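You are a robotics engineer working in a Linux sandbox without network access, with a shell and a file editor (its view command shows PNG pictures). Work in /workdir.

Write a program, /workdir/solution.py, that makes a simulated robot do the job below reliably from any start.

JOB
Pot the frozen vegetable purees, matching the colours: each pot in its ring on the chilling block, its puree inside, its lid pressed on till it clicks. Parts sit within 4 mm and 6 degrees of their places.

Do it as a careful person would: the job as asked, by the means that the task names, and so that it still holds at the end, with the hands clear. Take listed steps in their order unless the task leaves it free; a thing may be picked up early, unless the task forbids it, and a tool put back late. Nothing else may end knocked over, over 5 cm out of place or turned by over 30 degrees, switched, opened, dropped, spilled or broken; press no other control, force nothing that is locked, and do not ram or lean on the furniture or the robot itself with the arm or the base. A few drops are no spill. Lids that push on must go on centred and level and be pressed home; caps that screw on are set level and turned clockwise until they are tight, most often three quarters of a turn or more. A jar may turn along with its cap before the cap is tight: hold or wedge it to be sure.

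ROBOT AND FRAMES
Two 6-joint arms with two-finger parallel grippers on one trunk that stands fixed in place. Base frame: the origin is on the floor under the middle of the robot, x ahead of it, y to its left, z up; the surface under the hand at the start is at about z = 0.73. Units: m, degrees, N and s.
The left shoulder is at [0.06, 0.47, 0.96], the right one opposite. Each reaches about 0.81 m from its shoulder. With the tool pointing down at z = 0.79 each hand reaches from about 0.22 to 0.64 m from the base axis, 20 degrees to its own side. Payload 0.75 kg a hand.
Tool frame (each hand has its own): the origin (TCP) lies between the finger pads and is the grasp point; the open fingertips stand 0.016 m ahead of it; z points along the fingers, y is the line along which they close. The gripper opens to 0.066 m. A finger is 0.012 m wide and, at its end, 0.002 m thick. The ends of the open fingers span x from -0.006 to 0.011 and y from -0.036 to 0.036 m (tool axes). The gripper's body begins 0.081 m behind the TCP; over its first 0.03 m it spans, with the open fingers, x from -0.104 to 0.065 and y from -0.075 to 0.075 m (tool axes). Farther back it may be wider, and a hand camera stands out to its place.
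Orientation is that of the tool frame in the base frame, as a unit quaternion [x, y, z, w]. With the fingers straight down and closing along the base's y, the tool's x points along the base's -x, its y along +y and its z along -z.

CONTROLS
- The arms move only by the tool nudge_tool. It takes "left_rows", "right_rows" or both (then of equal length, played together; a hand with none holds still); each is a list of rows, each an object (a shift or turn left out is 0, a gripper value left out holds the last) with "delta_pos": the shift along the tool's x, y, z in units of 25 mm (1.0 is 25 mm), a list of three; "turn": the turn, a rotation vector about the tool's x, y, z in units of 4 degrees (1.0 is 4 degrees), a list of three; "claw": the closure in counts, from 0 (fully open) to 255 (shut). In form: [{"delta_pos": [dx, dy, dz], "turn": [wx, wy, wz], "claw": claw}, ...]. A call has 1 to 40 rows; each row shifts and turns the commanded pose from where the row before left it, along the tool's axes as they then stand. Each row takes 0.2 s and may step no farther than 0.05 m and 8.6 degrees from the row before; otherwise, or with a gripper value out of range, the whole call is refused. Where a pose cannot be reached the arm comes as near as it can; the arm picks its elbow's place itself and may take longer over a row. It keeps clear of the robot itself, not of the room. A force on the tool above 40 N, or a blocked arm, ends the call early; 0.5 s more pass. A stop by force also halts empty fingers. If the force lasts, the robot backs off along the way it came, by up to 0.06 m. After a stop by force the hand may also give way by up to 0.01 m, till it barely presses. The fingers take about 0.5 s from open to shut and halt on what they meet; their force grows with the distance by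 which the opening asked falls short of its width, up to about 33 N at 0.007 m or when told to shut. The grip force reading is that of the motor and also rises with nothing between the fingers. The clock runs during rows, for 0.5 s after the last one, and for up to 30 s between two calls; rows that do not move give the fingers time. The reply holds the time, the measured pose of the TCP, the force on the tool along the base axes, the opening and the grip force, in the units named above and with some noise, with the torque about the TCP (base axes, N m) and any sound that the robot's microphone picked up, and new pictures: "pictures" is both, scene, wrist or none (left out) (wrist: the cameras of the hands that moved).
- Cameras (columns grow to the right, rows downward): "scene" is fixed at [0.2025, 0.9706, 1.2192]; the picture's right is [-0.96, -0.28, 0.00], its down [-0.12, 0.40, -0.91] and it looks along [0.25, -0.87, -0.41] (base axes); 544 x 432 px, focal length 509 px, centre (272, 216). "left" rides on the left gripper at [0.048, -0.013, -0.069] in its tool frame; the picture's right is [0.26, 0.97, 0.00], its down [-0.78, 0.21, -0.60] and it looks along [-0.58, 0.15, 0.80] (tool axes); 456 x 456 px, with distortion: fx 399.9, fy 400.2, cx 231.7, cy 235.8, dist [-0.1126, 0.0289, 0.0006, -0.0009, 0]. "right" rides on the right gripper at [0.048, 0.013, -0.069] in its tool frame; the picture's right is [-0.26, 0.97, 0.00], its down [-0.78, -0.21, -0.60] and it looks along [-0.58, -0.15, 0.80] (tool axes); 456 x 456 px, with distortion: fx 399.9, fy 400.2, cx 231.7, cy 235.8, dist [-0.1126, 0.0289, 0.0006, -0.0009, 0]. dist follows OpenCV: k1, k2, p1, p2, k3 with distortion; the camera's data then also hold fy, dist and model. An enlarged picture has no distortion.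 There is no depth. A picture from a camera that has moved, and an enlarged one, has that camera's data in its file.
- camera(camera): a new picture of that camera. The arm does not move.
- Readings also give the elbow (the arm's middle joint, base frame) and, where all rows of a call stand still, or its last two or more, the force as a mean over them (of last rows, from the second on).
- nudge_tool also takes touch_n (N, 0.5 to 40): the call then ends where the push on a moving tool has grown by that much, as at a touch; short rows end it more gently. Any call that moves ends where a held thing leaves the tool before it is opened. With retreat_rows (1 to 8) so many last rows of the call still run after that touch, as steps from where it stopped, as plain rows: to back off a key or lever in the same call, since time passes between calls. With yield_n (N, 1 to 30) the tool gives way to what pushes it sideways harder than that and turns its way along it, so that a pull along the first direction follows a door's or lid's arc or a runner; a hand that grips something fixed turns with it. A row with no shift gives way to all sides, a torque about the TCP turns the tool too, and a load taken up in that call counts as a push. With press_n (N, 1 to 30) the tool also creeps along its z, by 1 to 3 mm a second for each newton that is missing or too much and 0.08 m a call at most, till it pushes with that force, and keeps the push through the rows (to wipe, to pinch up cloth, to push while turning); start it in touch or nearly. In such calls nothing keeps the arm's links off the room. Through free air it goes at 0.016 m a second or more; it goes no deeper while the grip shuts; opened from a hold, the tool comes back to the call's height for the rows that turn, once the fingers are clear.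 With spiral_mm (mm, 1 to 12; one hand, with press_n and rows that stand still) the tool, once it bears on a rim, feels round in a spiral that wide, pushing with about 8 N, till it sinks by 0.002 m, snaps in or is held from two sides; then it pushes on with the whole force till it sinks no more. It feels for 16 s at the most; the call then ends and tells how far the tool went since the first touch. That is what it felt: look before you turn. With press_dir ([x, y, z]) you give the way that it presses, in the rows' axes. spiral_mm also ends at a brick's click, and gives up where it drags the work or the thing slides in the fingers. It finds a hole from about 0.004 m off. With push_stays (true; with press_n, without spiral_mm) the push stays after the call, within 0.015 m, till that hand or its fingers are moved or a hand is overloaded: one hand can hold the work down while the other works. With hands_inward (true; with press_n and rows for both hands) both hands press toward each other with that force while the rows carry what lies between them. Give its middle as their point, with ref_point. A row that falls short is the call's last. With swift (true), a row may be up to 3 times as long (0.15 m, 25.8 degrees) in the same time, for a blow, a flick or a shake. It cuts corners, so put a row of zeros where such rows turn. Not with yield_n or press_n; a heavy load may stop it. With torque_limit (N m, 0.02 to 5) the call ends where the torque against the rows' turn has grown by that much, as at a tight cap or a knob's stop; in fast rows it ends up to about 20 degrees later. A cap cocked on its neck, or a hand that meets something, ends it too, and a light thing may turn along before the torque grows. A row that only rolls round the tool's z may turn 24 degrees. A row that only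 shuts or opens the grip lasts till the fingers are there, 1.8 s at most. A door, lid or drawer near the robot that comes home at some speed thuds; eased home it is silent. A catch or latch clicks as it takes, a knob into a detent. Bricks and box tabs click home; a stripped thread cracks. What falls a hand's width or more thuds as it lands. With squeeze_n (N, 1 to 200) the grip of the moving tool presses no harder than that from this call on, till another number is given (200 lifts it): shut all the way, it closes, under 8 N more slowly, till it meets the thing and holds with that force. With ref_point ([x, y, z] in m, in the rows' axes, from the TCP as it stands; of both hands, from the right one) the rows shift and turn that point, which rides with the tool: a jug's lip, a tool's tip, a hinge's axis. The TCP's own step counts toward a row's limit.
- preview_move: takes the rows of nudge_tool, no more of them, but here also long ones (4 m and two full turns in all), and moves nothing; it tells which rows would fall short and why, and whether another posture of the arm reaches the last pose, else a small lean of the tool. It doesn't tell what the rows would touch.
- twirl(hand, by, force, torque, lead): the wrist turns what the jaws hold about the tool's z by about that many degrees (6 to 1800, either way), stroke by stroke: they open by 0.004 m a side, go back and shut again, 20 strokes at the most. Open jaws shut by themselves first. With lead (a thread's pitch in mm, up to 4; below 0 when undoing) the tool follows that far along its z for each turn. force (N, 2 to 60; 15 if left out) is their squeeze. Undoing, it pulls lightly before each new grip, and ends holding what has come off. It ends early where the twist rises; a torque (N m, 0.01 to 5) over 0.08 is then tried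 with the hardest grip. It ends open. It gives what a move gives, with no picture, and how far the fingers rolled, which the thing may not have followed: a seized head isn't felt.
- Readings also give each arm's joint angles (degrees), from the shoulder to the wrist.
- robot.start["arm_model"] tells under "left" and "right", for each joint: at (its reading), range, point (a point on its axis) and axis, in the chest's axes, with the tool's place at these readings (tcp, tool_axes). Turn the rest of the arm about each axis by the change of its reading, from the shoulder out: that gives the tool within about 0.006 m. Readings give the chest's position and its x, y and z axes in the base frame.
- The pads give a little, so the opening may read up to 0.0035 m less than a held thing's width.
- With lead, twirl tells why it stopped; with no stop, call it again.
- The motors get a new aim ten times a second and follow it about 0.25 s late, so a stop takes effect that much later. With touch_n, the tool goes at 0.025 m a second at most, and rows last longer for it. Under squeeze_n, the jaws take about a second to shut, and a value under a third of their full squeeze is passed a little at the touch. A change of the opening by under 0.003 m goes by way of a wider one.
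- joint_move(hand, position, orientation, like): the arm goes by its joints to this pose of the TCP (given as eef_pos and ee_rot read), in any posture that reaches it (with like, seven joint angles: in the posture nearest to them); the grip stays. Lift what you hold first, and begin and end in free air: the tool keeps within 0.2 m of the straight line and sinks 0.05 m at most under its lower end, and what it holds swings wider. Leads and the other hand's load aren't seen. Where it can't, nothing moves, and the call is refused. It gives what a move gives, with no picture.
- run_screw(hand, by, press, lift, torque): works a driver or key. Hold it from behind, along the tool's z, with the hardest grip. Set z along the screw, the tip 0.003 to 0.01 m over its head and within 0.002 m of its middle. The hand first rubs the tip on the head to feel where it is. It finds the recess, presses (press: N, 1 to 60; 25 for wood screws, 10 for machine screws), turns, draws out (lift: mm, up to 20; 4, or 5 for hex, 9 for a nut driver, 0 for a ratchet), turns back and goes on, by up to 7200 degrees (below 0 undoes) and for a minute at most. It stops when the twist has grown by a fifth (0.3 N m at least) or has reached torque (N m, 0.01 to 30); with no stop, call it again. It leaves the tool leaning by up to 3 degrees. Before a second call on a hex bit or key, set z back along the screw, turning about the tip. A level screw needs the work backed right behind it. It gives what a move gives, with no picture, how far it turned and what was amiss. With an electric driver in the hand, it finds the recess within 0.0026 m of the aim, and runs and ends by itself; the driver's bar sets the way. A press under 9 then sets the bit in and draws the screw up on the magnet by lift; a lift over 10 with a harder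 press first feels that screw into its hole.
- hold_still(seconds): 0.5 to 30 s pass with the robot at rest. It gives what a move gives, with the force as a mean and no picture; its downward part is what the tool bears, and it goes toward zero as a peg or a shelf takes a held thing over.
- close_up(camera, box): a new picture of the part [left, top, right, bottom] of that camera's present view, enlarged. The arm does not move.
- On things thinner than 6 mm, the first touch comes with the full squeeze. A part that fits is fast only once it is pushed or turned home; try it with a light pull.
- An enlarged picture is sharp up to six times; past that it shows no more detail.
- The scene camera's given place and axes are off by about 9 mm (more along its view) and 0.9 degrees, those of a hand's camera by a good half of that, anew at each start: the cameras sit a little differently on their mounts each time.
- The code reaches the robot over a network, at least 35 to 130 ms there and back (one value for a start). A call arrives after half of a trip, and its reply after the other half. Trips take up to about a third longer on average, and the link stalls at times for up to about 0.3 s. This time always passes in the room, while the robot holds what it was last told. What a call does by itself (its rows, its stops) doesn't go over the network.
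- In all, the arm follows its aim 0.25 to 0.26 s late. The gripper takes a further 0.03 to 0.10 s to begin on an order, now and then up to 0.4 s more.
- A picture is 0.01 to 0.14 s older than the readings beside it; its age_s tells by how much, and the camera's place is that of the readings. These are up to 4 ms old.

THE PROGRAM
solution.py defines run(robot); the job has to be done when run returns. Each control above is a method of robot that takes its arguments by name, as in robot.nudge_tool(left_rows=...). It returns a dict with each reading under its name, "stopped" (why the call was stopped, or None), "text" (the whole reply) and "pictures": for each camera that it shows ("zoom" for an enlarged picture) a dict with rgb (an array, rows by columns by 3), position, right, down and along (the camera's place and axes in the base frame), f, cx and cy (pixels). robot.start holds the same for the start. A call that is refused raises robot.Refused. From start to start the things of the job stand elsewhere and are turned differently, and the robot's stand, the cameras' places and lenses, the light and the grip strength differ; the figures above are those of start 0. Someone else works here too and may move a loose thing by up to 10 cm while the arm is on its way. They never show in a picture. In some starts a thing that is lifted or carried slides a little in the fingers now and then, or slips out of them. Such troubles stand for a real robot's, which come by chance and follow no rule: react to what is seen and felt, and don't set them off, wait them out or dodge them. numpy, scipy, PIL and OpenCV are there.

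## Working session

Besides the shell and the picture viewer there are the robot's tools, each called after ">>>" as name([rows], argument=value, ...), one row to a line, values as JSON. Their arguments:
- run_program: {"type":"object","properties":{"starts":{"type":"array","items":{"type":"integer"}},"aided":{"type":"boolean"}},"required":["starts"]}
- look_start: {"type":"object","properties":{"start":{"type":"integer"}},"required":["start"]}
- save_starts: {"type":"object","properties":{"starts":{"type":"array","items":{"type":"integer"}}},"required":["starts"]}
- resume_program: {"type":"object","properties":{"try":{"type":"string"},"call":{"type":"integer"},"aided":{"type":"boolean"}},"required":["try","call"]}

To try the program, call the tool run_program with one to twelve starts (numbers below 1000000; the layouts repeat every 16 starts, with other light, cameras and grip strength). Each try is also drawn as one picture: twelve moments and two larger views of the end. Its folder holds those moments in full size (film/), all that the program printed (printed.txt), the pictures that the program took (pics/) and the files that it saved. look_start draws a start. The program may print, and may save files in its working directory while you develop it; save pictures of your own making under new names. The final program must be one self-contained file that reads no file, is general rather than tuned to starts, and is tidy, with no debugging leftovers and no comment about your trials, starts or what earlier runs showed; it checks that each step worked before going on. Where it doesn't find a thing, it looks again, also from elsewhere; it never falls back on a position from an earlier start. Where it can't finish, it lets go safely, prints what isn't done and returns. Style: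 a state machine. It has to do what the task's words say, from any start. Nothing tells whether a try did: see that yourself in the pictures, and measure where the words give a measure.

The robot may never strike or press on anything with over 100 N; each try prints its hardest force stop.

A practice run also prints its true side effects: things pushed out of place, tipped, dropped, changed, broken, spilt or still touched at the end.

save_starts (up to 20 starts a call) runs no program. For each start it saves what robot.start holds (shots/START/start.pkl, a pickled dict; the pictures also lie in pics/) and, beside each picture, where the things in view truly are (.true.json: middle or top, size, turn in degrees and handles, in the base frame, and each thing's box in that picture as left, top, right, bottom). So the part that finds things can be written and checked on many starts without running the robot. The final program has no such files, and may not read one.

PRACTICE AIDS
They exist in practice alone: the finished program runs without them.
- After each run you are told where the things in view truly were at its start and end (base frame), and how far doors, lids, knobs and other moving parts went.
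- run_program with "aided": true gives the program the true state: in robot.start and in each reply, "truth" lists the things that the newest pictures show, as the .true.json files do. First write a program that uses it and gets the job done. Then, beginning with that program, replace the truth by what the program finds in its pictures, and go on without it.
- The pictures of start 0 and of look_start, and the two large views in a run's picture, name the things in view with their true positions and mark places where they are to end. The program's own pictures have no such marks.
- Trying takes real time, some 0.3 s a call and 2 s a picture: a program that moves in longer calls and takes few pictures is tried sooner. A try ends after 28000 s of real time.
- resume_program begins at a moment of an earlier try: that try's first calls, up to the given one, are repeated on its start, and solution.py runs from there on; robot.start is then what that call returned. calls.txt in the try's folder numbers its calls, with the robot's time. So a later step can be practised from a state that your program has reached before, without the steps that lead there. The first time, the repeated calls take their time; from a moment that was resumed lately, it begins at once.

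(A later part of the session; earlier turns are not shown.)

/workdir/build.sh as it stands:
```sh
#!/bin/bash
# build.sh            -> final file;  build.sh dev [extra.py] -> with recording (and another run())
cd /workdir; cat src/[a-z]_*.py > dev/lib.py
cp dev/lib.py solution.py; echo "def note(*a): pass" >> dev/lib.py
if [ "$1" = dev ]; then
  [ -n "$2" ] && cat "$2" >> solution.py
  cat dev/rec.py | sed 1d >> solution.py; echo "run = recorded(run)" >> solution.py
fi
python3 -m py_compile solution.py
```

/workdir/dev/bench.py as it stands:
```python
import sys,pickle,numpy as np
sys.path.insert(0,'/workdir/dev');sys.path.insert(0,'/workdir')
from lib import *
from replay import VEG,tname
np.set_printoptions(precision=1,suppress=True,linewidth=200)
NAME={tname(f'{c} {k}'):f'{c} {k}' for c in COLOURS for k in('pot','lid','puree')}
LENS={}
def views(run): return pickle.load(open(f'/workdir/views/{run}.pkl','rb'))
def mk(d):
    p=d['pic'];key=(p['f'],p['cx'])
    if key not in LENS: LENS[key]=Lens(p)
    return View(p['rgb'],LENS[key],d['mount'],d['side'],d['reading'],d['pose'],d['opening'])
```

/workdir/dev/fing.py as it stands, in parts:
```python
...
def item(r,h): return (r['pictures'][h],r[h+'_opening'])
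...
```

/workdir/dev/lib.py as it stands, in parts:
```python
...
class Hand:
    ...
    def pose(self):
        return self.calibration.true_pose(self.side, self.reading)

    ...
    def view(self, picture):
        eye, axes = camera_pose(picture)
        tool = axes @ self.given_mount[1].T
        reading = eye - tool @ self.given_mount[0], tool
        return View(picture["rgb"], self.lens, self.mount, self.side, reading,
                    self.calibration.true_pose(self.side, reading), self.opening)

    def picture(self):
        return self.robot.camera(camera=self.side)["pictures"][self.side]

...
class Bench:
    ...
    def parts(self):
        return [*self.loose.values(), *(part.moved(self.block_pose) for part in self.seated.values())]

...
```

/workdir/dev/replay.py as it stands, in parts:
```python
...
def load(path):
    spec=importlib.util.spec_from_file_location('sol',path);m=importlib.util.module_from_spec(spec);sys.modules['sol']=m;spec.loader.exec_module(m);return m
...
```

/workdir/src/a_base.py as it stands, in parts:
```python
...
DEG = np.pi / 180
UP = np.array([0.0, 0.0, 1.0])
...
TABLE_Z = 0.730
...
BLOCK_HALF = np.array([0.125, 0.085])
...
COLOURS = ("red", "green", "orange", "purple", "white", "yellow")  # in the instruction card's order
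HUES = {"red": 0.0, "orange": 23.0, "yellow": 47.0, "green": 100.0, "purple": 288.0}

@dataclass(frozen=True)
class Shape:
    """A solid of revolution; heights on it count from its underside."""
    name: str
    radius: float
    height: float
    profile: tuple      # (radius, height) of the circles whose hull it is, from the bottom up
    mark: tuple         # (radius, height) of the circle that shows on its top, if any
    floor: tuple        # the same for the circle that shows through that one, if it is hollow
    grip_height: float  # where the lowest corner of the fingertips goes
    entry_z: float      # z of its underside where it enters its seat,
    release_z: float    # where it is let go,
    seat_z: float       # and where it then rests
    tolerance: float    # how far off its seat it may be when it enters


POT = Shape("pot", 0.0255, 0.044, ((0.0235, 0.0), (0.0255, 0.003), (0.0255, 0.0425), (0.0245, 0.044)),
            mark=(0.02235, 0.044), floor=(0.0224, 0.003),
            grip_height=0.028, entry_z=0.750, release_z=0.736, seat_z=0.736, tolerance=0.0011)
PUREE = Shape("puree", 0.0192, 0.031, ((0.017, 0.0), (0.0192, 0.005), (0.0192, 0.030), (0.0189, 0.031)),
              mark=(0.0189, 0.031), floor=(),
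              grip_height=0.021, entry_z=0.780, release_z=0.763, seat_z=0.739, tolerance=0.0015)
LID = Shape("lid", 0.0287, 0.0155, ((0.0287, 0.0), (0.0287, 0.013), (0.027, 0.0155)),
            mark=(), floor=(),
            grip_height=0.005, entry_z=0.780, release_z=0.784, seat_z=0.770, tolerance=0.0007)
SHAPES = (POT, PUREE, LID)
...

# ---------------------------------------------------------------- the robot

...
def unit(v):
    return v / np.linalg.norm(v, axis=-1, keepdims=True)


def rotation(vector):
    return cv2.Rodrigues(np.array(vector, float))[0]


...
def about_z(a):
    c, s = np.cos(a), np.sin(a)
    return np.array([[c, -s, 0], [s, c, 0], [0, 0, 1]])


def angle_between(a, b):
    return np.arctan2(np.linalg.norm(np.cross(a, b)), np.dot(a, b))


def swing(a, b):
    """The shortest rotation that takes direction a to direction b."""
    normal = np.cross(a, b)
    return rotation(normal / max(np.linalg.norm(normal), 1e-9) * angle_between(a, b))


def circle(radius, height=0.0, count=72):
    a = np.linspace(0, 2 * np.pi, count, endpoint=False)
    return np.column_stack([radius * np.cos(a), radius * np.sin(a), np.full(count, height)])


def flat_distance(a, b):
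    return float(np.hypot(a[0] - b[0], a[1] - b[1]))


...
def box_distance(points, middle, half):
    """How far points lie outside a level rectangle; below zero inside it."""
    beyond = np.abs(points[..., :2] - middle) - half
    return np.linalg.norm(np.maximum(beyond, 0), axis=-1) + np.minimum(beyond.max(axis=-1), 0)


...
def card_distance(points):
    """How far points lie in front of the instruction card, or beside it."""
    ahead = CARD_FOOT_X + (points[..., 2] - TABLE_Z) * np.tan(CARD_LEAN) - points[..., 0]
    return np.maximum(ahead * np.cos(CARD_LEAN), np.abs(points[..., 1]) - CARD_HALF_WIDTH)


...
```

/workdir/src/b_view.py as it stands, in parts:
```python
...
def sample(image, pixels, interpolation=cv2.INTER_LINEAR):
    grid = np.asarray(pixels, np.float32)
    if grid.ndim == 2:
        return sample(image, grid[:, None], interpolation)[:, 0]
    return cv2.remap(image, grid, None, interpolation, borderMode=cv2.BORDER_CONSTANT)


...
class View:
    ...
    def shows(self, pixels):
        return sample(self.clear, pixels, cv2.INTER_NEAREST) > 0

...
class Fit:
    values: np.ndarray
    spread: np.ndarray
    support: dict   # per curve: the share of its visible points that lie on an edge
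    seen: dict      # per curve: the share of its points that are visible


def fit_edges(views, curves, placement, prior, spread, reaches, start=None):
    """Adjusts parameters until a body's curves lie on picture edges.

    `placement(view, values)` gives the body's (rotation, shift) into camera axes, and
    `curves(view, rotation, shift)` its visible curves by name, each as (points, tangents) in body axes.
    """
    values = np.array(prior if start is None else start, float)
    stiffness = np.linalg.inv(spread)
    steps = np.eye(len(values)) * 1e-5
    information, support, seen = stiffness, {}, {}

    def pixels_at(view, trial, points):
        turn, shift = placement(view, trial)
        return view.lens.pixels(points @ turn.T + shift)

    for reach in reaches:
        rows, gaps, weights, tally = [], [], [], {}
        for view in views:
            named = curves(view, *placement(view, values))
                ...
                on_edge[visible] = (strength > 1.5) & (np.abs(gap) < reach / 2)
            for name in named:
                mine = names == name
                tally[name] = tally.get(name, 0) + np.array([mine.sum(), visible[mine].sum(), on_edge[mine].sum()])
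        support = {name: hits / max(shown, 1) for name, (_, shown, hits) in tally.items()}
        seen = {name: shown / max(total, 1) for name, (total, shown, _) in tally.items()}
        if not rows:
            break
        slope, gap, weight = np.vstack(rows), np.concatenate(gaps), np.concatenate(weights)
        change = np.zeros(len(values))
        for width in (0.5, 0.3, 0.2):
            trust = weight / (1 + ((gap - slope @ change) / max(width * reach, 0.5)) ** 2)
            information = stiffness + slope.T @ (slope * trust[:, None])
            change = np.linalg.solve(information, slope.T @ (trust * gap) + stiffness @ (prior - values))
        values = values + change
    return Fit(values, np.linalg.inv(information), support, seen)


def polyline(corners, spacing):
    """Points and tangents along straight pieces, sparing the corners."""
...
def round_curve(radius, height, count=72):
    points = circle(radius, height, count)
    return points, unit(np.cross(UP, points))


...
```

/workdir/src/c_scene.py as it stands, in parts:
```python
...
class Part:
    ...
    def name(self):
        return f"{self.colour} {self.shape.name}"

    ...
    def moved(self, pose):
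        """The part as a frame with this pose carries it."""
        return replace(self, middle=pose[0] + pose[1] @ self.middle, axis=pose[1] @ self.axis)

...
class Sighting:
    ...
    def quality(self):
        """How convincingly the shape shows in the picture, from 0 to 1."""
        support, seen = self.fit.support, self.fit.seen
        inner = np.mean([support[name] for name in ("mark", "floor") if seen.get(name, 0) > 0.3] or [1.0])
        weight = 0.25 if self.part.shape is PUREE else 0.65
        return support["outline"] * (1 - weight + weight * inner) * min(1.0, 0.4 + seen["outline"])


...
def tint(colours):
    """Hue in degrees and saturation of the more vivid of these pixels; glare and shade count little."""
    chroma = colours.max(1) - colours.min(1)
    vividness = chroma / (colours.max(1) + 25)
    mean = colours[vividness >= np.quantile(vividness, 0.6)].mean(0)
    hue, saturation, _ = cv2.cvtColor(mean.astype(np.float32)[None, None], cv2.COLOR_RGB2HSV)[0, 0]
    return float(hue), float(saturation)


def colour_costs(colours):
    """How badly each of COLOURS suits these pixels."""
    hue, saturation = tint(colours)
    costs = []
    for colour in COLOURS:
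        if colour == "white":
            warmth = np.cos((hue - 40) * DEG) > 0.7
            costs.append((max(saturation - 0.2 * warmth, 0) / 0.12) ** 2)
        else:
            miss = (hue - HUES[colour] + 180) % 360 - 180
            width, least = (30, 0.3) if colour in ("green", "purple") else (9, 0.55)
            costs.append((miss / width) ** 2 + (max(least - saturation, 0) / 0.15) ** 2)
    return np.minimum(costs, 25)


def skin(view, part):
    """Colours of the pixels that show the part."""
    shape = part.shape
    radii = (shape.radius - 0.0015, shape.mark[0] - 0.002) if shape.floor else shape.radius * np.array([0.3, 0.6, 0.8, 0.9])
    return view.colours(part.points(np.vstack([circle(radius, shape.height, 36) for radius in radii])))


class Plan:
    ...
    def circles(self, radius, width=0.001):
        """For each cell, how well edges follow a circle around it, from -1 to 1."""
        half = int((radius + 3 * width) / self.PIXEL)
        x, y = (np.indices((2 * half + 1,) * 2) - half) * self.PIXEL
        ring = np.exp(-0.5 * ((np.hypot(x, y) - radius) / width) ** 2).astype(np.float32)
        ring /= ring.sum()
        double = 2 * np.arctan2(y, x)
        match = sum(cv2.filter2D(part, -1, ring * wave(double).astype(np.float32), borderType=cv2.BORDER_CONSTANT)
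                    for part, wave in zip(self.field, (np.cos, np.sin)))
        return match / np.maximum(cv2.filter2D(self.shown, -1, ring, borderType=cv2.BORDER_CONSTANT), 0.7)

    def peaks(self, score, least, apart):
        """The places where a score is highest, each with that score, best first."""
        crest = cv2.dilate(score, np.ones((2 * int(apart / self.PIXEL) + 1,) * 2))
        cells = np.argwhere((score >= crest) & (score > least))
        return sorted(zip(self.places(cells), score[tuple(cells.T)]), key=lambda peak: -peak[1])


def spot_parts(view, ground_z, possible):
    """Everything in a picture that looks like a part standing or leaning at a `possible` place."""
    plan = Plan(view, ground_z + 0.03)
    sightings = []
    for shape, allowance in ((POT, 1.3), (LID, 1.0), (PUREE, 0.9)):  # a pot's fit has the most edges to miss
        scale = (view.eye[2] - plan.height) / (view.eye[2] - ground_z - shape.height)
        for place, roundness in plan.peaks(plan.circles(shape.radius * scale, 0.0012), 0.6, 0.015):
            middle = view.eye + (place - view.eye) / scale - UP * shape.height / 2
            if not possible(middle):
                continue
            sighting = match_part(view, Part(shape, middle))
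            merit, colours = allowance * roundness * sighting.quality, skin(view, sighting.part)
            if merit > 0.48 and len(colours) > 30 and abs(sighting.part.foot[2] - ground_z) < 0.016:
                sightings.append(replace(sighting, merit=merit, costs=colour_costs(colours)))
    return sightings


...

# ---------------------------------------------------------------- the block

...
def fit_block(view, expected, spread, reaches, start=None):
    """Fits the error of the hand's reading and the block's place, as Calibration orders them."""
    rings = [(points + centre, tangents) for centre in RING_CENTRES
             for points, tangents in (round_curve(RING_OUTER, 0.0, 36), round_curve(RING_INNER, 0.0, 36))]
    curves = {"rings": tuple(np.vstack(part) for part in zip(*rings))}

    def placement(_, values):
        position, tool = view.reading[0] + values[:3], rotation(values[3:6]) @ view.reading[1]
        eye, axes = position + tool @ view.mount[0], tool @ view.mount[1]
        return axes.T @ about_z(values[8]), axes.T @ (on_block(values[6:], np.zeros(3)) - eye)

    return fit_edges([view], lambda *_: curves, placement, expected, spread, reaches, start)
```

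View /workdir/v/a.png

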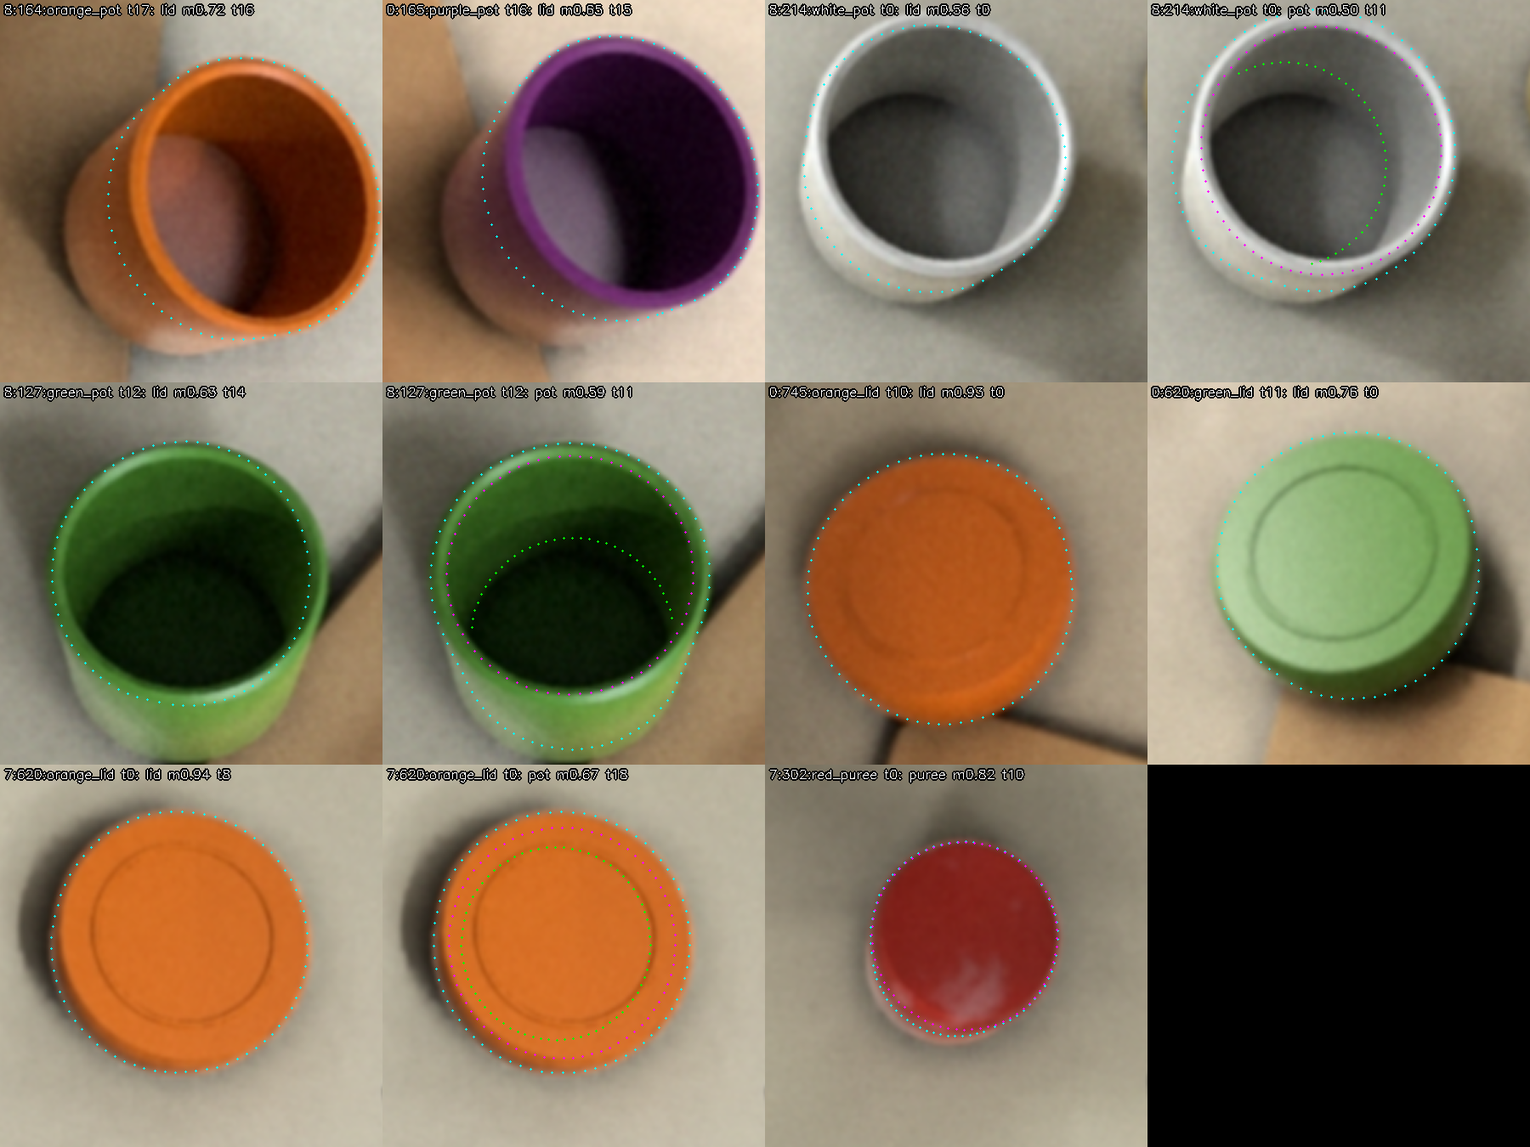

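```bash
cd /workdir; cp -r src src_014; python3 - <<'E'
import re
s=open('src/a_base.py').read()
a=s.index('@dataclass(frozen=True)\nclass Shape');b=s.index('# ---------------------------------------------------------------- the robot')
s=s[:a]+'''@dataclass(frozen=True)
class Shape:
    """A solid of revolution; heights on it count from its underside."""
    name: str
    radius: float
    height: float
    profile: tuple      # (radius, height) of the circles whose hull it is, from the bottom up
    marks: tuple        # (radius, height) of the circles that show on its top
    cavity: tuple       # its radius and the heights of its mouth and its floor, if there is one
    grip_height: float  # where the lowest corner of the fingertips goes
    entry_z: float      # z of its underside where it enters its seat,
    seat_z: float       # and where it then rests


POT = Shape("pot", 0.0255, 0.044, ((0.0235, 0.0), (0.0255, 0.003), (0.0255, 0.0425), (0.0245, 0.044)),
            marks=(), cavity=(0.02235, 0.044, 0.003), grip_height=0.028, entry_z=0.750, seat_z=0.736)
PUREE = Shape("puree", 0.0192, 0.031, ((0.017, 0.0), (0.0192, 0.005), (0.0192, 0.030), (0.0189, 0.031)),
              marks=((0.0189, 0.031),), cavity=(), grip_height=0.021, entry_z=0.780, seat_z=0.739)
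LID = Shape("lid", 0.0287, 0.0155, ((0.0287, 0.0), (0.0287, 0.013), (0.027, 0.0155)),
            marks=((0.0194, 0.0155), (0.0210, 0.0155)), cavity=(0.0258, 0.0, 0.012),
            grip_height=0.005, entry_z=0.780, seat_z=0.770)
SHAPES = (POT, PUREE, LID)
FILLED_POT = replace(POT, cavity=(0.02235, 0.044, 0.034))

'''+s[b:]
open('src/a_base.py','w').write(s)

s=open('src/b_view.py').read()
s=s.replace('''    seen: dict      # per curve: the share of its points that are visible
''','''    seen: dict      # per curve: the share of its points that are visible
    evidence: float  # how many more points lie on clear edges than chance would have it
''')
s=s.replace('''    information, support, seen = stiffness, {}, {}
''','''    information, support, seen, evidence = stiffness, {}, {}, 0.0
''')
s=s.replace('''        slope, gap, weight = np.vstack(rows), np.concatenate(gaps), np.concatenate(weights)
''','''        slope, gap, weight = np.vstack(rows), np.concatenate(gaps), np.concatenate(weights)
        evidence = float(np.sum(weight / (1 + (2 * gap / reach) ** 4) - CHANCE))
''')
s=s.replace("return Fit(values, np.linalg.inv(information), support, seen)","return Fit(values, np.linalg.inv(information), support, seen, evidence)")
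s=s.replace('''@dataclass
class Fit:''','''CHANCE = 0.35  # how much an arbitrary point seems to lie on an edge


@dataclass
class Fit:''')
open('src/b_view.py','w').write(s)
E
cat > /tmp/new_scene.py <<'E'


# ---------------------------------------------------------------- the parts

@dataclass(eq=False)
class Part:
    shape: Shape
    middle: np.ndarray
    axis: np.ndarray = field(default_factory=UP.copy)
    colour: str = ""

    @property
    def name(self):
        return f"{self.colour} {self.shape.name}"

    @property
    def foot(self):
        return self.middle - self.axis * self.shape.height / 2

    @property
    def top(self):
        return self.middle + self.axis * self.shape.height / 2

    @property
    def tilt(self):
        return angle_between(self.axis, UP)

    @property
    def face(self):
        """The middle of its upper end or, the more it lies on its side, its own middle."""
        return self.middle + self.axis * self.axis[2] * self.shape.height / 2

    def tipped(self, axis):
        """The part with another axis and its face where it is."""
        return replace(self, axis=axis, middle=self.face - axis * axis[2] * self.shape.height / 2)

    def points(self, local):
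        return local @ swing(UP, self.axis).T + self.foot

    def body(self, margin=0.0):
        radius = self.shape.radius + margin
        return self.points(np.vstack([circle(radius, -margin, 24), circle(radius, self.shape.height + margin, 24)]))

    def moved(self, pose):
        """The part as a frame with this pose carries it."""
        return replace(self, middle=pose[0] + pose[1] @ self.middle, axis=pose[1] @ self.axis)

    def relative_to(self, pose):
        return self.moved((-pose[1].T @ pose[0], pose[1].T))


def joined(pieces):
    return tuple(np.vstack(part) for part in zip(*pieces))


def shape_curves(shape, eye):
    """A shape's outline, its marks and the edges of its cavity, as seen from a place in its own frame."""
    distance, azimuth = np.hypot(eye[0], eye[1]), np.arctan2(eye[1], eye[0])
    corners = np.array([(0.0, 0.0), *shape.profile, (0.0, shape.profile[-1][1])])
    normals = np.diff(corners, axis=0)[:, ::-1] * [1, -1]
    out = circle(1.0) @ eye
    facing = (out[:, None] - corners[:-1, 0]) * normals[:, 0] + (eye[2] - corners[:-1, 1]) * normals[:, 1] > 0
    pieces = []
    for k, (radius, height) in enumerate(shape.profile):
        points, tangents = round_curve(radius, height)
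        on_outline = facing[:, k] != facing[:, k + 1]
        pieces.append((points[on_outline], tangents[on_outline]))
    if distance > shape.radius:
        low, high = (f(height for radius, height in shape.profile if radius == shape.radius) for f in (min, max))
        steepness = distance / np.linalg.norm(eye)
        for sign in (1, -1):
            side = about_z(azimuth + sign * np.arccos(shape.radius / distance))[:, 0] * shape.radius
            pieces.append(polyline([side + UP * low, side + UP * high], 0.002 / steepness))
    curves = {"outline": joined(pieces)}
    if shape.marks and eye[2] > shape.height + 0.2 * distance:
        curves["mark"] = joined(round_curve(*mark, 72 // len(shape.marks)) for mark in shape.marks)
    if shape.cavity:
        radius, mouth, floor = shape.cavity
        if (eye[2] - mouth) * np.sign(mouth - floor) > 0.2 * distance:
            curves["mark"] = round_curve(radius, mouth)
            points, tangents = round_curve(radius, floor)
            at_mouth = points + (eye - points) * (mouth - floor) / (eye[2] - floor)
            in_sight = np.hypot(at_mouth[:, 0], at_mouth[:, 1]) < radius - 0.0015
            if in_sight.sum() > 12 and shape is not FILLED_POT:
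                curves["floor"] = points[in_sight], tangents[in_sight]
    return curves


@dataclass
class Sighting:
    part: Part
    fit: Fit
    costs: np.ndarray = None  # how badly each of COLOURS suits it

    @property
    def quality(self):
        """How convincingly the shape shows in the picture, from 0 to 1."""
        support, seen = self.fit.support, self.fit.seen
        return float(np.mean([support[name] for name in support if seen[name] > 0.3] or [0.0])
                     * min(1.0, 0.4 + seen["outline"]))


FINE_REACHES = (0.002, 0.0015, 0.001, 0.001, 0.0007)


def fit_part(view, guess, shift_spread, tilt_spread):
    """The part near `guess` that best explains a picture."""
    frame = swing(UP, guess.axis)

    def part_at(values):
        return frame @ rotation([values[3], values[4], 0.0]), guess.middle + values[:3]

    def placement(_, values):
        turn, middle = part_at(values)
        return view.axes.T @ turn, view.axes.T @ (middle - turn[:, 2] * guess.shape.height / 2 - view.eye)

    scale = view.lens.matrix[0, 0] / np.linalg.norm(guess.face - view.eye)
    spread = np.diag(np.array([shift_spread] * 3 + [tilt_spread] * 2) ** 2)
    fit = fit_edges([view], lambda _, turn, shift: shape_curves(guess.shape, -turn.T @ shift), placement,
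                    np.zeros(5), spread, [max(2, round(reach * scale)) for reach in FINE_REACHES])
    turn, middle = part_at(fit.values)
    return Sighting(replace(guess, middle=middle, axis=turn[:, 2]), fit)


def tint(colours):
    """Hue in degrees and saturation of the more vivid of these pixels; glare and shade count little."""
    chroma = colours.max(1) - colours.min(1)
    vividness = chroma / (colours.max(1) + 25)
    mean = colours[vividness >= np.quantile(vividness, 0.6)].mean(0)
    hue, saturation, _ = cv2.cvtColor(mean.astype(np.float32)[None, None], cv2.COLOR_RGB2HSV)[0, 0]
    return float(hue), float(saturation)


def colour_costs(colours):
    """How badly each of COLOURS suits these pixels."""
    hue, saturation = tint(colours)
    costs = []
    for colour in COLOURS:
        if colour == "white":
            warmth = np.cos((hue - 40) * DEG) > 0.7
            costs.append((max(saturation - 0.2 * warmth, 0) / 0.12) ** 2)
        else:
            miss = (hue - HUES[colour] + 180) % 360 - 180
            width, least = (30, 0.3) if colour in ("green", "purple") else (9, 0.55)
            costs.append((miss / width) ** 2 + (max(least - saturation, 0) / 0.15) ** 2)
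    return np.minimum(costs, 25)


def skin(view, part):
    """Colours of the pixels that show the part."""
    shape = part.shape
    radii = shape.radius * np.array([0.8, 0.94] if shape is POT else [0.3, 0.6, 0.8, 0.9])
    return view.colours(part.points(np.vstack([circle(radius, shape.height * (1 + part.axis[2]) / 2, 36) for radius in radii])))


class Plan:
    """A picture redrawn as a level plane seen from above, for finding circles and parts."""
    PIXEL = 0.001

    def __init__(self, view, height, middle=None, reach=None):
        if middle is None:
            drop = view.eye[2] - height
            middle, reach = view.eye + view.axes[:, 2] * drop / max(-view.axes[2, 2], 0.5), min(0.04 + 0.75 * drop, 0.3)
        self.eye, self.height, self.corner = view.eye, height, middle[:2] - reach
        count = int(2 * reach / self.PIXEL)
        pixels = view.pixels(self.places(np.moveaxis(np.indices((count, count)), 0, -1)))
        self.shown = cv2.erode(view.shows(pixels).astype(np.float32), np.ones((5, 5)))
        image = cv2.GaussianBlur(sample(view.channels, pixels), (0, 0), 0.8)
        along_x, along_y = (cv2.Sobel(image, cv2.CV_32F, *order, scale=0.125) for order in ((0, 1), (1, 0)))
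        weight = self.shown / ((along_x ** 2 + along_y ** 2).sum(2) + (1.5 * view.grain) ** 2)
        self.field = ((along_x + 1j * along_y) ** 2).sum(2) * weight  # each edge's normal, at twice its angle

    def places(self, cells):
        flat = self.corner + cells * self.PIXEL
        return np.concatenate([flat, np.full(flat.shape[:-1] + (1,), self.height)], axis=-1)

    def cells(self, points):
        rays = points - self.eye
        return (self.eye[:2] + rays[..., :2] * (self.height - self.eye[2]) / rays[..., 2:] - self.corner) / self.PIXEL

    def circles(self, radius, width=0.001):
        """For each cell, how well edges follow a circle around it, from -1 to 1."""
        half = int((radius + 3 * width) / self.PIXEL)
        x, y = (np.indices((2 * half + 1,) * 2) - half) * self.PIXEL
        ring = np.exp(-0.5 * ((np.hypot(x, y) - radius) / width) ** 2).astype(np.float32)
        ring /= ring.sum()
        double = 2 * np.arctan2(y, x)
        match = sum(cv2.filter2D(part, -1, ring * wave(double).astype(np.float32), borderType=cv2.BORDER_CONSTANT)
                    for part, wave in ((self.field.real, np.cos), (self.field.imag, np.sin)))
        return match / np.maximum(cv2.filter2D(self.shown, -1, ring, borderType=cv2.BORDER_CONSTANT), 0.7)

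    def peaks(self, score, least, apart):
        """The places where a score is highest, each with that score, best first."""
        crest = cv2.dilate(score, np.ones((2 * int(apart / self.PIXEL) + 1,) * 2))
        cells = np.argwhere((score >= crest) & (score > least))
        return sorted(zip(self.places(cells), score[tuple(cells.T)]), key=lambda peak: -peak[1])

    def slide(self, part, within):
        """The part slid to where its curves follow edges best, and how many points' worth of them do."""
        frame = swing(UP, part.axis)
        points, tangents = (piece @ frame.T for piece in joined(shape_curves(part.shape, (self.eye - part.foot) @ frame).values()))
        cells = self.cells(part.foot + points)
        along = unit(self.cells(part.foot + points + 1e-5 * tangents) - cells + 1e-12) @ [1, -1j]
        span = int(within / self.PIXEL)
        shifts = np.argwhere(np.hypot(*np.indices((2 * span + 1,) * 2) - span) <= span) - span
        rows, columns = np.clip(cells.round().astype(int) + shifts[:, None], 0, len(self.field) - 1).transpose(2, 0, 1)
        score = -(self.field[rows, columns] @ along ** 2).real - 0.2 * len(points)
        return score.max(), replace(part, middle=part.middle + np.r_[shifts[score.argmax()] * self.PIXEL, 0])


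TIPPINGS = np.vstack([circle(np.sin(tilt * DEG), np.cos(tilt * DEG), count) for tilt, count in ((5, 6), (10, 12), (15, 18), (21, 24))])


def find_part(view, guess, within, may_tip=True, least=0.5):
    """The best sighting of a part whose face is within some distance of the guess's, if there is a fair one.

    The part keeps the guess's axis unless it may tip and shows clearly better that way.
    """
    plan = Plan(view, guess.face[2], guess.face, within + 2.6 * guess.shape.radius)
    start = plan.slide(guess, within)[1]
    best = max((fit_part(view, part, 0.006, 0.5 * DEG) for part in (start, guess)), key=lambda s: s.fit.evidence)
    if may_tip:
        near, reach = (best.part, 0.004) if best.quality > 0.6 else (guess, within)
        starts = [plan.slide(near.tipped(axis), reach) for axis in TIPPINGS @ swing(UP, guess.axis).T]
        starts = [best.part, *(part for _, part in sorted(starts, key=lambda item: -item[0])[:3])]
        tipped = max((fit_part(view, part, 0.006, 6 * DEG) for part in starts), key=lambda s: s.fit.evidence)
        best.gain = tipped.fit.evidence - best.fit.evidence; tipped.gain = best.gain; tipped.level = best
        if tipped.fit.evidence > best.fit.evidence + MARGIN:
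            best = tipped
    return best if best.quality > least else None

MARGIN = 0

def spot_parts(view, ground_z, possible):
    """Everything in a picture that looks like a part standing or leaning at a `possible` place."""
    plan = Plan(view, ground_z + 0.03)
    faces = []
    for shape in SHAPES:
        scale = (view.eye[2] - plan.height) / (view.eye[2] - ground_z - shape.height)
        faces += plan.peaks(plan.circles(shape.radius * scale, 0.0012), 0.5, 0.015)
    sightings, tried = [], []
    for place, _ in sorted(faces, key=lambda peak: -peak[1]):
        if any(flat_distance(place, other) < 0.012 for other in tried):
            continue
        tried.append(place)
        for shape, up in ((POT, 1), (PUREE, 1), (LID, 1), (LID, -1)):
            face = view.eye + (place - view.eye) * (view.eye[2] - ground_z - shape.height) / (view.eye[2] - plan.height)
            sighting = possible(face) and find_part(view, Part(shape, face - UP * shape.height / 2, up * UP), 0.008)
            if sighting and abs(sighting.part.body()[:, 2].min() - ground_z) < 0.016:
                colours = skin(view, sighting.part)
                if len(colours) > 30:
                    sighting.costs = colour_costs(colours); sighting.round = _; sightings.append(sighting)
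    return sightings


def one_each(sightings):
    """Merges the sightings of each thing into the one that shows best, with the colour that all speak for."""
    groups = []
    for sighting in sorted(sightings, key=lambda s: -s.fit.evidence):
        group = next((g for g in groups if flat_distance(g[0].part.middle, sighting.part.middle) < 0.035), None)
        if group:
            group.append(sighting)
        else:
            groups.append([sighting])
    return [replace(group[0], costs=np.mean([s.costs for s in group if s.part.shape is group[0].part.shape], axis=0))
            for group in groups]


E
python3 - <<'E'
s=open('/workdir/src/c_scene.py').read()
b=s.index('# ---------------------------------------------------------------- the block')
s=open('/tmp/new_scene.py').read()+s[b:]
s=s.replace('curves = {"rings": tuple(np.vstack(part) for part in zip(*rings))}','curves = {"rings": joined(rings)}')
open('/workdir/src/c_scene.py','w').write(s)
s=open('/workdir/src/a_base.py').read()
s=s.replace('''    normal = np.cross(a, b)
    return rotation(normal / max(np.linalg.norm(normal), 1e-9) * angle_between(a, b))''','''    normal = np.cross(a, b) + [1e-12, 0, 0]
    return rotation(unit(normal) * angle_between(a, b))''')
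open('/workdir/src/a_base.py','w').write(s)
E
./build.sh dev; cd dev; cat > b_far.py <<'E'
"""classification benchmark: b_far.py part nparts ; keeps every sighting"""
from bench import *
import time
def possible(d):
    def f(p):
        x,y,yaw=d['block'];return box_distance((p-[x,y,0])@about_z(yaw),0.,BLOCK_HALF)>0 and card_distance(np.r_[p[:2],TABLE_Z])>-.01
    return f
if __name__=='__main__':
    k,n=int(sys.argv[1]),int(sys.argv[2]);F=pickle.load(open('../views/far.pkl','rb'))
    F=[d for j,d in enumerate(F) if 'approach' in d['why'] or j%4==0][k::n];rows=[];t0=time.time()
    for d in F:
        v=mk(d);ok=possible(d);S=spot_parts(v,.7345,ok)
        T={nm:dict(t) for nm,t in d['all'].items() if nm in NAME.values() and ok(np.array(t['centre'])) and t['centre'][2]<.77}
        for nm,t in T.items():
            sh={s.name:s for s in SHAPES}[nm.split()[1]];t['vis']=v.shows(v.pixels(np.array(t['centre'])+circle(sh.radius,sh.height/2))).mean()
        rows.append(dict(run=d['run'],i=d['i'],work=d['name'],now=d['now'],T=T,S=S))
    pickle.dump(rows,open(f'/tmp/far{k}.pkl','wb'));print(len(F),'views %.0f s'%(time.time()-t0))
E
cat > r_far.py <<'E'
from bench import *
R=sum((pickle.load(open(f'/tmp/far{k}.pkl','rb')) for k in (0,1)),[]);V=len(sys.argv)>1
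def f(s): return '%s%s e%.0f q%.2f t%.0f g%.0f r%.2f'%(s.part.shape.name,'^' if s.part.axis[2]<0 else '',s.fit.evidence,s.quality,s.part.tilt/DEG,getattr(s,'gain',0),getattr(s,'round',0))
rows=[];X=[]
for d in R:
    S=sorted(d['S'],key=lambda s:-s.fit.evidence);d['G']=G=[]
    for s in S:
        if all(flat_distance(s.part.middle,g.part.middle)>.035 for g in G): G.append(s)
    used=[]
    for nm,t in d['T'].items():
        g=[g for g in G if flat_distance(g.part.middle,t['centre'])<.025];used+=g
        if t['vis']>.9 and nm in d['now'] or g: rows.append((d,nm,t,g and g[0],[s for s in S if flat_distance(s.part.middle,t['centre'])<.025]))
    X+=[(d,g) for g in G if not any(g is u for u in used)]
if __name__=='__main__':
  for sh in('pot','puree','lid'):
    A=[r for r in rows if r[1].endswith(sh)]
    good=lambda r:r[3] and r[3].part.shape.name==sh and (r[3].part.axis[2]<0)==(r[2]['tilt']>90)
    right=[r for r in A if good(r)];bad=[r for r in A if not good(r)];full=[r for r in right if r[2]['vis']>.9]
    te=np.array([abs(r[3].part.tilt/DEG-r[2]['tilt']) for r in full])
    print(sh,'right',len(right),'wrong',sum(bool(r[3]) for r in bad),'missed',sum(not r[3] for r in bad),'tilt err>4.5: %d, >8: %d'%((te>4.5).sum(),(te>8).sum()),'evid',np.quantile([r[3].fit.evidence for r in full],[0,.05,.5]),'q',np.quantile([r[3].quality*100 for r in full],[0,.05,.5]),'colour wrong',sum(COLOURS[r[3].costs.argmin()]!=r[1].split()[0] for r in right))
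    print('   gain level',np.quantile([r[3].gain for r in full if r[2]['tilt']%180==0],[.5,.8,.9,.95,1]),'tilted',np.sort([r[3].gain for r in full if r[2]['tilt']%180]))
    if V:
        for d,nm,t,g,al in bad: print('   ',d['run'][-1],d['i'],nm,'W' if d['work']==nm else '','vis %.2f'%t['vis'],'tilt',t['tilt'],[f(s) for s in al[:3]])
        for (d,nm,t,g,al),e in zip(full,te):
            if e>6 and (g.gain>8 or t['tilt']%180): print('   T',d['run'][-1],d['i'],nm,'W' if d['work']==nm else '','tilt',t['tilt'],f(g))
  X=[(d,g) for d,g in X if not(g.part.shape.name=='lid' and COLOURS[g.costs.argmin()] in('purple','white','yellow') and g.fit.evidence>40)]
  print('unexplained',len(X),np.sort([g.fit.evidence for d,g in X])[::-1][:30])
  if V:
    for d,g in sorted(X,key=lambda x:-x[1].fit.evidence)[:12]: print('   ',d['run'][-1],d['i'],np.round(g.part.middle*1000),f(g),COLOURS[g.costs.argmin()])
E
(python3 b_far.py 0 2 & python3 b_far.py 1 2; wait); python3 r_far.py v | cut -c1-220 | head -90
```

```text
106 views 485 s
107 views 486 s
pot right 78 wrong 16 missed 0 tilt err>4.5: 2, >8: 2 evid [64.7 70.5 99.4] q [66.8 71.7 91.1] colour wrong 1
   gain level [0.5 1.2 1.9 3.2 7.8] tilted [ 10.4  32.2  43.5  45.7  46.5  49.4  51.8  55.5  57.3  59.8  74.6  74.9  75.8  78.2  82.8  86.4  90.4 102.2]
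    0 4 white pot  vis 0.28 tilt 15 ['puree e19 q0.60 t23 g3 r0.52', 'lid^ e17 q0.54 t154 g9 r0.52', 'lid e8 q0.50 t26 g5 r0.52']
    4 105 orange pot  vis 0.00 tilt 0 ['puree e16 q0.61 t24 g17 r0.59', 'lid^ e15 q0.54 t157 g5 r0.59']
    4 375 green pot  vis 0.62 tilt 0 ['puree e39 q0.71 t2 g12 r0.77', 'lid^ e21 q0.53 t169 g5 r0.77', 'lid e20 q0.55 t11 g14 r0.77']
    4 588 green pot  vis 0.24 tilt 0 ['puree e19 q0.59 t24 g13 r0.66', 'pot e17 q0.59 t22 g11 r0.66', 'lid^ e17 q0.60 t178 g4 r0.66']
    7 6 white pot  vis 0.00 tilt 17 ['lid e18 q0.59 t23 g18 r0.59']
    7 57 red pot  vis 0.44 tilt 0 ['puree e29 q0.63 t18 g16 r0.74', 'lid^ e27 q0.54 t163 g14 r0.74', 'pot e18 q0.55 t1 g2 r0.74']
    7 188 yellow pot  vis 0.00 tilt 15 ['lid^ e15 q0.63 t163 g14 r0.57']
    8 4 purple pot  vis 0.49 tilt 0 ['puree e31 q0.66 t24 g10 r0.58', 'lid^ e24 q0.66 t167 g17 r0.58']
    8 73 white pot  vis 0.35 tilt 0 ['puree e23 q0.64 t16 g17 r0.57', 'lid e11 q0.53 t28 g15 r0.57']
    8 134 yellow pot  vis 0.25 tilt 0 ['puree e15 q0.62 t25 g12 r0.60', 'lid^ e14 q0.57 t152 g14 r0.60', 'lid e4 q0.51 t5 g3 r0.60']
    0 12 green pot  vis 0.28 tilt 0 ['puree e16 q0.56 t25 g6 r0.54', 'lid^ e14 q0.51 t154 g10 r0.54', 'lid e11 q0.53 t29 g15 r0.54']
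    0 165 purple pot W vis 1.00 tilt 16 ['puree e36 q0.61 t18 g26 r0.87', 'pot e29 q0.53 t22 g21 r0.87', 'puree e20 q0.64 t2 g6 r0.54']
    0 1132 red pot  vis 0.29 tilt 0 ['puree e17 q0.62 t22 g19 r0.64', 'lid^ e14 q0.59 t152 g8 r0.64']
    4 53 red pot W vis 0.39 tilt 0 ['lid^ e21 q0.57 t158 g4 r0.69', 'puree e16 q0.53 t21 g8 r0.69']
    4 53 purple pot  vis 0.31 tilt 0 ['puree e22 q0.60 t18 g16 r0.66', 'lid^ e21 q0.55 t167 g6 r0.66']
    7 135 red pot  vis 0.49 tilt 0 ['puree e36 q0.66 t19 g20 r0.79', 'lid^ e21 q0.55 t168 g14 r0.79', 'pot e19 q0.57 t1 g0 r0.79']
   T 7 84 green pot  tilt 13 pot e65 q0.67 t5 g10 r0.93
puree right 111 wrong 8 missed 0 tilt err>4.5: 17, >8: 11 evid [62.5 66.9 80.2] q [78.4 85.1 90.6] colour wrong 0
   gain level [ 5.8 12.5 16.3 28.3 35.9] tilted []
    0 555 red puree  vis 1.00 tilt 0 ['pot e72 q0.79 t0 g1 r0.95', 'puree e58 q0.80 t7 g43 r0.95', 'lid^ e39 q0.54 t176 g4 r0.95']
    4 436 green puree  vis 1.00 tilt 0 ['pot e58 q0.68 t1 g2 r0.92', 'puree e56 q0.71 t3 g7 r0.92', 'lid^ e46 q0.65 t176 g18 r0.92']
    4 656 green puree  vis 1.00 tilt 0 ['pot e81 q0.69 t0 g-2 r0.96', 'lid^ e59 q0.62 t179 g4 r0.96', 'puree e46 q0.70 t28 g21 r0.96']
    8 4 yellow puree  vis 1.00 tilt 0 ['pot e17 q0.59 t27 g27 r0.91', 'lid e13 q0.53 t14 g4 r0.91']
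    0 568 red puree  vis 1.00 tilt 0 ['pot e62 q0.71 t0 g2 r0.96', 'puree e38 q0.61 t9 g12 r0.96', 'lid^ e34 q0.59 t180 g-2 r0.96']
    4 366 green puree W vis 1.00 tilt 0 ['pot e97 q0.82 t9 g8 r0.93', 'puree e77 q0.89 t4 g18 r0.93', 'lid^ e71 q0.69 t174 g7 r0.93']
    4 462 green puree  vis 1.00 tilt 0 ['pot e62 q0.72 t0 g1 r0.94', 'puree e38 q0.63 t10 g35 r0.94']
    7 49 purple puree  vis 1.00 tilt 0 ['lid e28 q0.56 t6 g8 r0.92', 'pot e16 q0.56 t24 g18 r0.92', 'lid^ e15 q0.55 t166 g10 r0.92']
   T 0 4 yellow puree  tilt 0 puree e84 q0.97 t13 g36 r0.96
   T 0 37 white puree  tilt 0 puree e81 q0.93 t6 g12 r0.92
   T 8 55 green puree  tilt 0 puree e78 q0.94 t10 g28 r0.93
   T 8 73 red puree  tilt 0 puree e83 q0.94 t10 g22 r0.94
   T 0 533 purple puree W tilt 0 puree e75 q0.92 t11 g12 r0.85
   T 4 81 purple puree  tilt 0 puree e89 q1.00 t6 g28 r0.91
   T 7 49 red puree  tilt 0 puree e64 q0.83 t12 g29 r0.90
   T 7 84 red puree  tilt 0 puree e73 q0.86 t15 g32 r0.91
   T 8 352 purple puree W tilt 0 puree e71 q0.88 t18 g10 r0.93
lid right 58 wrong 22 missed 0 tilt err>4.5: 19, >8: 9 evid [31.1 38.8 54.6] q [64.9 65.4 77.9] colour wrong 0
   gain level [ 3.4  8.1 10.5 11.5 16.3] tilted [-1.4  4.   5.5  5.7  6.2]
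    0 37 green lid  vis 0.53 tilt 11 ['puree e20 q0.59 t11 g11 r0.63']
    0 531 green lid  vis 0.57 tilt 11 ['puree e7 q0.58 t0 g-0 r0.79']
    4 322 orange lid  vis 0.54 tilt 0 ['lid^ e12 q0.54 t154 g7 r0.82']
    7 39 green lid  vis 0.35 tilt 0 ['puree e16 q0.52 t18 g16 r0.54']
    7 144 yellow lid  vis 0.33 tilt 0 ['puree e26 q0.63 t16 g12 r0.51', 'lid^ e12 q0.51 t180 g-0 r0.51']
    7 372 green lid  vis 0.53 tilt 0 ['puree e19 q0.56 t27 g26 r0.72', 'lid^ e16 q0.60 t153 g6 r0.72']
    7 472 red lid W vis 1.00 tilt 0 ['puree e71 q0.94 t21 g22 r0.98', 'lid e53 q0.73 t5 g7 r0.98', 'pot e47 q0.58 t21 g42 r0.98']
    7 858 yellow lid W vis 1.00 tilt 0 ['puree e69 q0.86 t21 g22 r0.98', 'lid e56 q0.79 t2 g1 r0.98', 'pot e49 q0.62 t21 g44 r0.98']
    8 55 green lid  vis 0.43 tilt 0 ['puree e16 q0.62 t18 g9 r0.67', 'lid e8 q0.51 t22 g6 r0.67']
    8 326 orange lid  vis 0.31 tilt 0 ['lid^ e12 q0.62 t169 g6 r0.65', 'puree e11 q0.58 t20 g8 r0.65', 'lid e5 q0.54 t2 g2 r0.65']
    0 29 red lid  vis 0.49 tilt 0 ['lid^ e21 q0.55 t166 g14 r0.71', 'puree e18 q0.55 t23 g19 r0.71', 'lid e17 q0.55 t6 g5 r0.71']
    0 469 red lid  vis 0.44 tilt 0 ['puree e17 q0.60 t24 g19 r0.55', 'lid e14 q0.55 t17 g20 r0.55']
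    0 521 green lid  vis 0.39 tilt 11 ['pot e17 q0.51 t20 g25 r0.61', 'lid^ e14 q0.59 t163 g10 r0.61']
    0 717 green lid W vis 1.00 tilt 0 ['puree e56 q0.81 t1 g2 r0.93', 'lid e49 q0.69 t1 g2 r0.93', 'lid^ e31 q0.50 t176 g11 r0.93']
    4 27 red lid  vis 0.46 tilt 0 ['lid^ e33 q0.63 t176 g5 r0.69', 'puree e28 q0.66 t17 g8 r0.69', 'pot e20 q0.52 t25 g25 r0.69']
    4 366 green lid  vis 0.69 tilt 0 ['puree e25 q0.59 t20 g26 r0.88']
    4 416 green lid  vis 0.62 tilt 0 ['puree e46 q0.88 t2 g2 r0.75', 'lid e33 q0.75 t6 g12 r0.75', 'lid^ e20 q0.54 t157 g5 r0.75']
    7 66 orange lid  vis 0.68 tilt 0 ['puree e32 q0.81 t4 g4 r0.96', 'pot e26 q0.59 t17 g12 r0.96', 'lid^ e16 q0.50 t176 g3 r0.96']
    7 117 green lid  vis 0.38 tilt 0 ['puree e15 q0.54 t17 g20 r0.57']
    7 559 green lid W vis 1.00 tilt 0 ['puree e61 q0.80 t1 g0 r0.94', 'lid e54 q0.73 t1 g0 r0.94', 'pot e42 q0.58 t22 g44 r0.94']
    7 832 yellow lid  vis 0.89 tilt 0 ['puree e51 q0.80 t2 g0 r0.97', 'lid e51 q0.77 t5 g6 r0.97', 'lid^ e29 q0.52 t176 g9 r0.97']
    8 543 orange lid W vis 1.00 tilt 0 ['puree e61 q0.86 t20 g14 r0.96', 'lid e56 q0.79 t2 g2 r0.96', 'pot e43 q0.58 t20 g36 r0.96']
   T 0 68 green lid  tilt 11 lid e46 q0.79 t5 g6 r0.94
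   T 0 1039 orange lid W tilt 180 lid^ e75 q0.84 t172 g9 r0.96
   T 0 1094 orange lid W tilt 180 lid^ e79 q0.85 t173 g11 r0.96
   T 0 384 orange lid  tilt 10 lid e31 q0.65 t0 g-1 r0.66
   T 7 31 yellow lid  tilt 0 lid e69 q0.88 t15 g12 r0.99
unexplained 88 [71.2 71.  69.9 69.4 69.3 69.2 69.  67.6 67.5 65.  64.6 63.4 62.  58.9 58.8 57.5 52.8 48.3 45.9 39.2 38.8 37.6 36.5 34.6 33.3 32.9 31.6 31.5 31.4 30.9]
    4 742 [ 659. -374.  749.] puree e71 q0.87 t22 g21 r0.98 yellow
    7 117 [362. -23. 760.] puree e71 q0.90 t0 g-0 r0.95 purple
    7 39 [361. -23. 760.] puree e70 q0.89 t0 g-0 r0.95 purple
    7 1179 [330.  59. 741.] puree e69 q0.90 t22 g12 r0.97 yellow
    7 909 [332. 118. 741.] puree e69 q0.88 t22 g13 r0.98 yellow
    7 1133 [331.  57. 741.] puree e69 q0.87 t22 g17 r0.97 yellow
    7 1028 [331.  60. 741.] puree e69 q0.88 t21 g15 r0.97 yellow
    0 1162 [ 418. -318.  749.] puree e68 q0.88 t21 g17 r0.94 white
    7 805 [332.  -2. 741.] puree e68 q0.85 t20 g22 r0.95 purple
    7 832 [ 516. -229.  747.] puree e65 q0.84 t17 g5 r0.98 white
    4 621 [ 536. -355.  749.] puree e65 q0.85 t22 g16 r0.97 purple
    4 677 [335.  53. 750.] puree e63 q0.80 t1 g1 r0.93 purple
```

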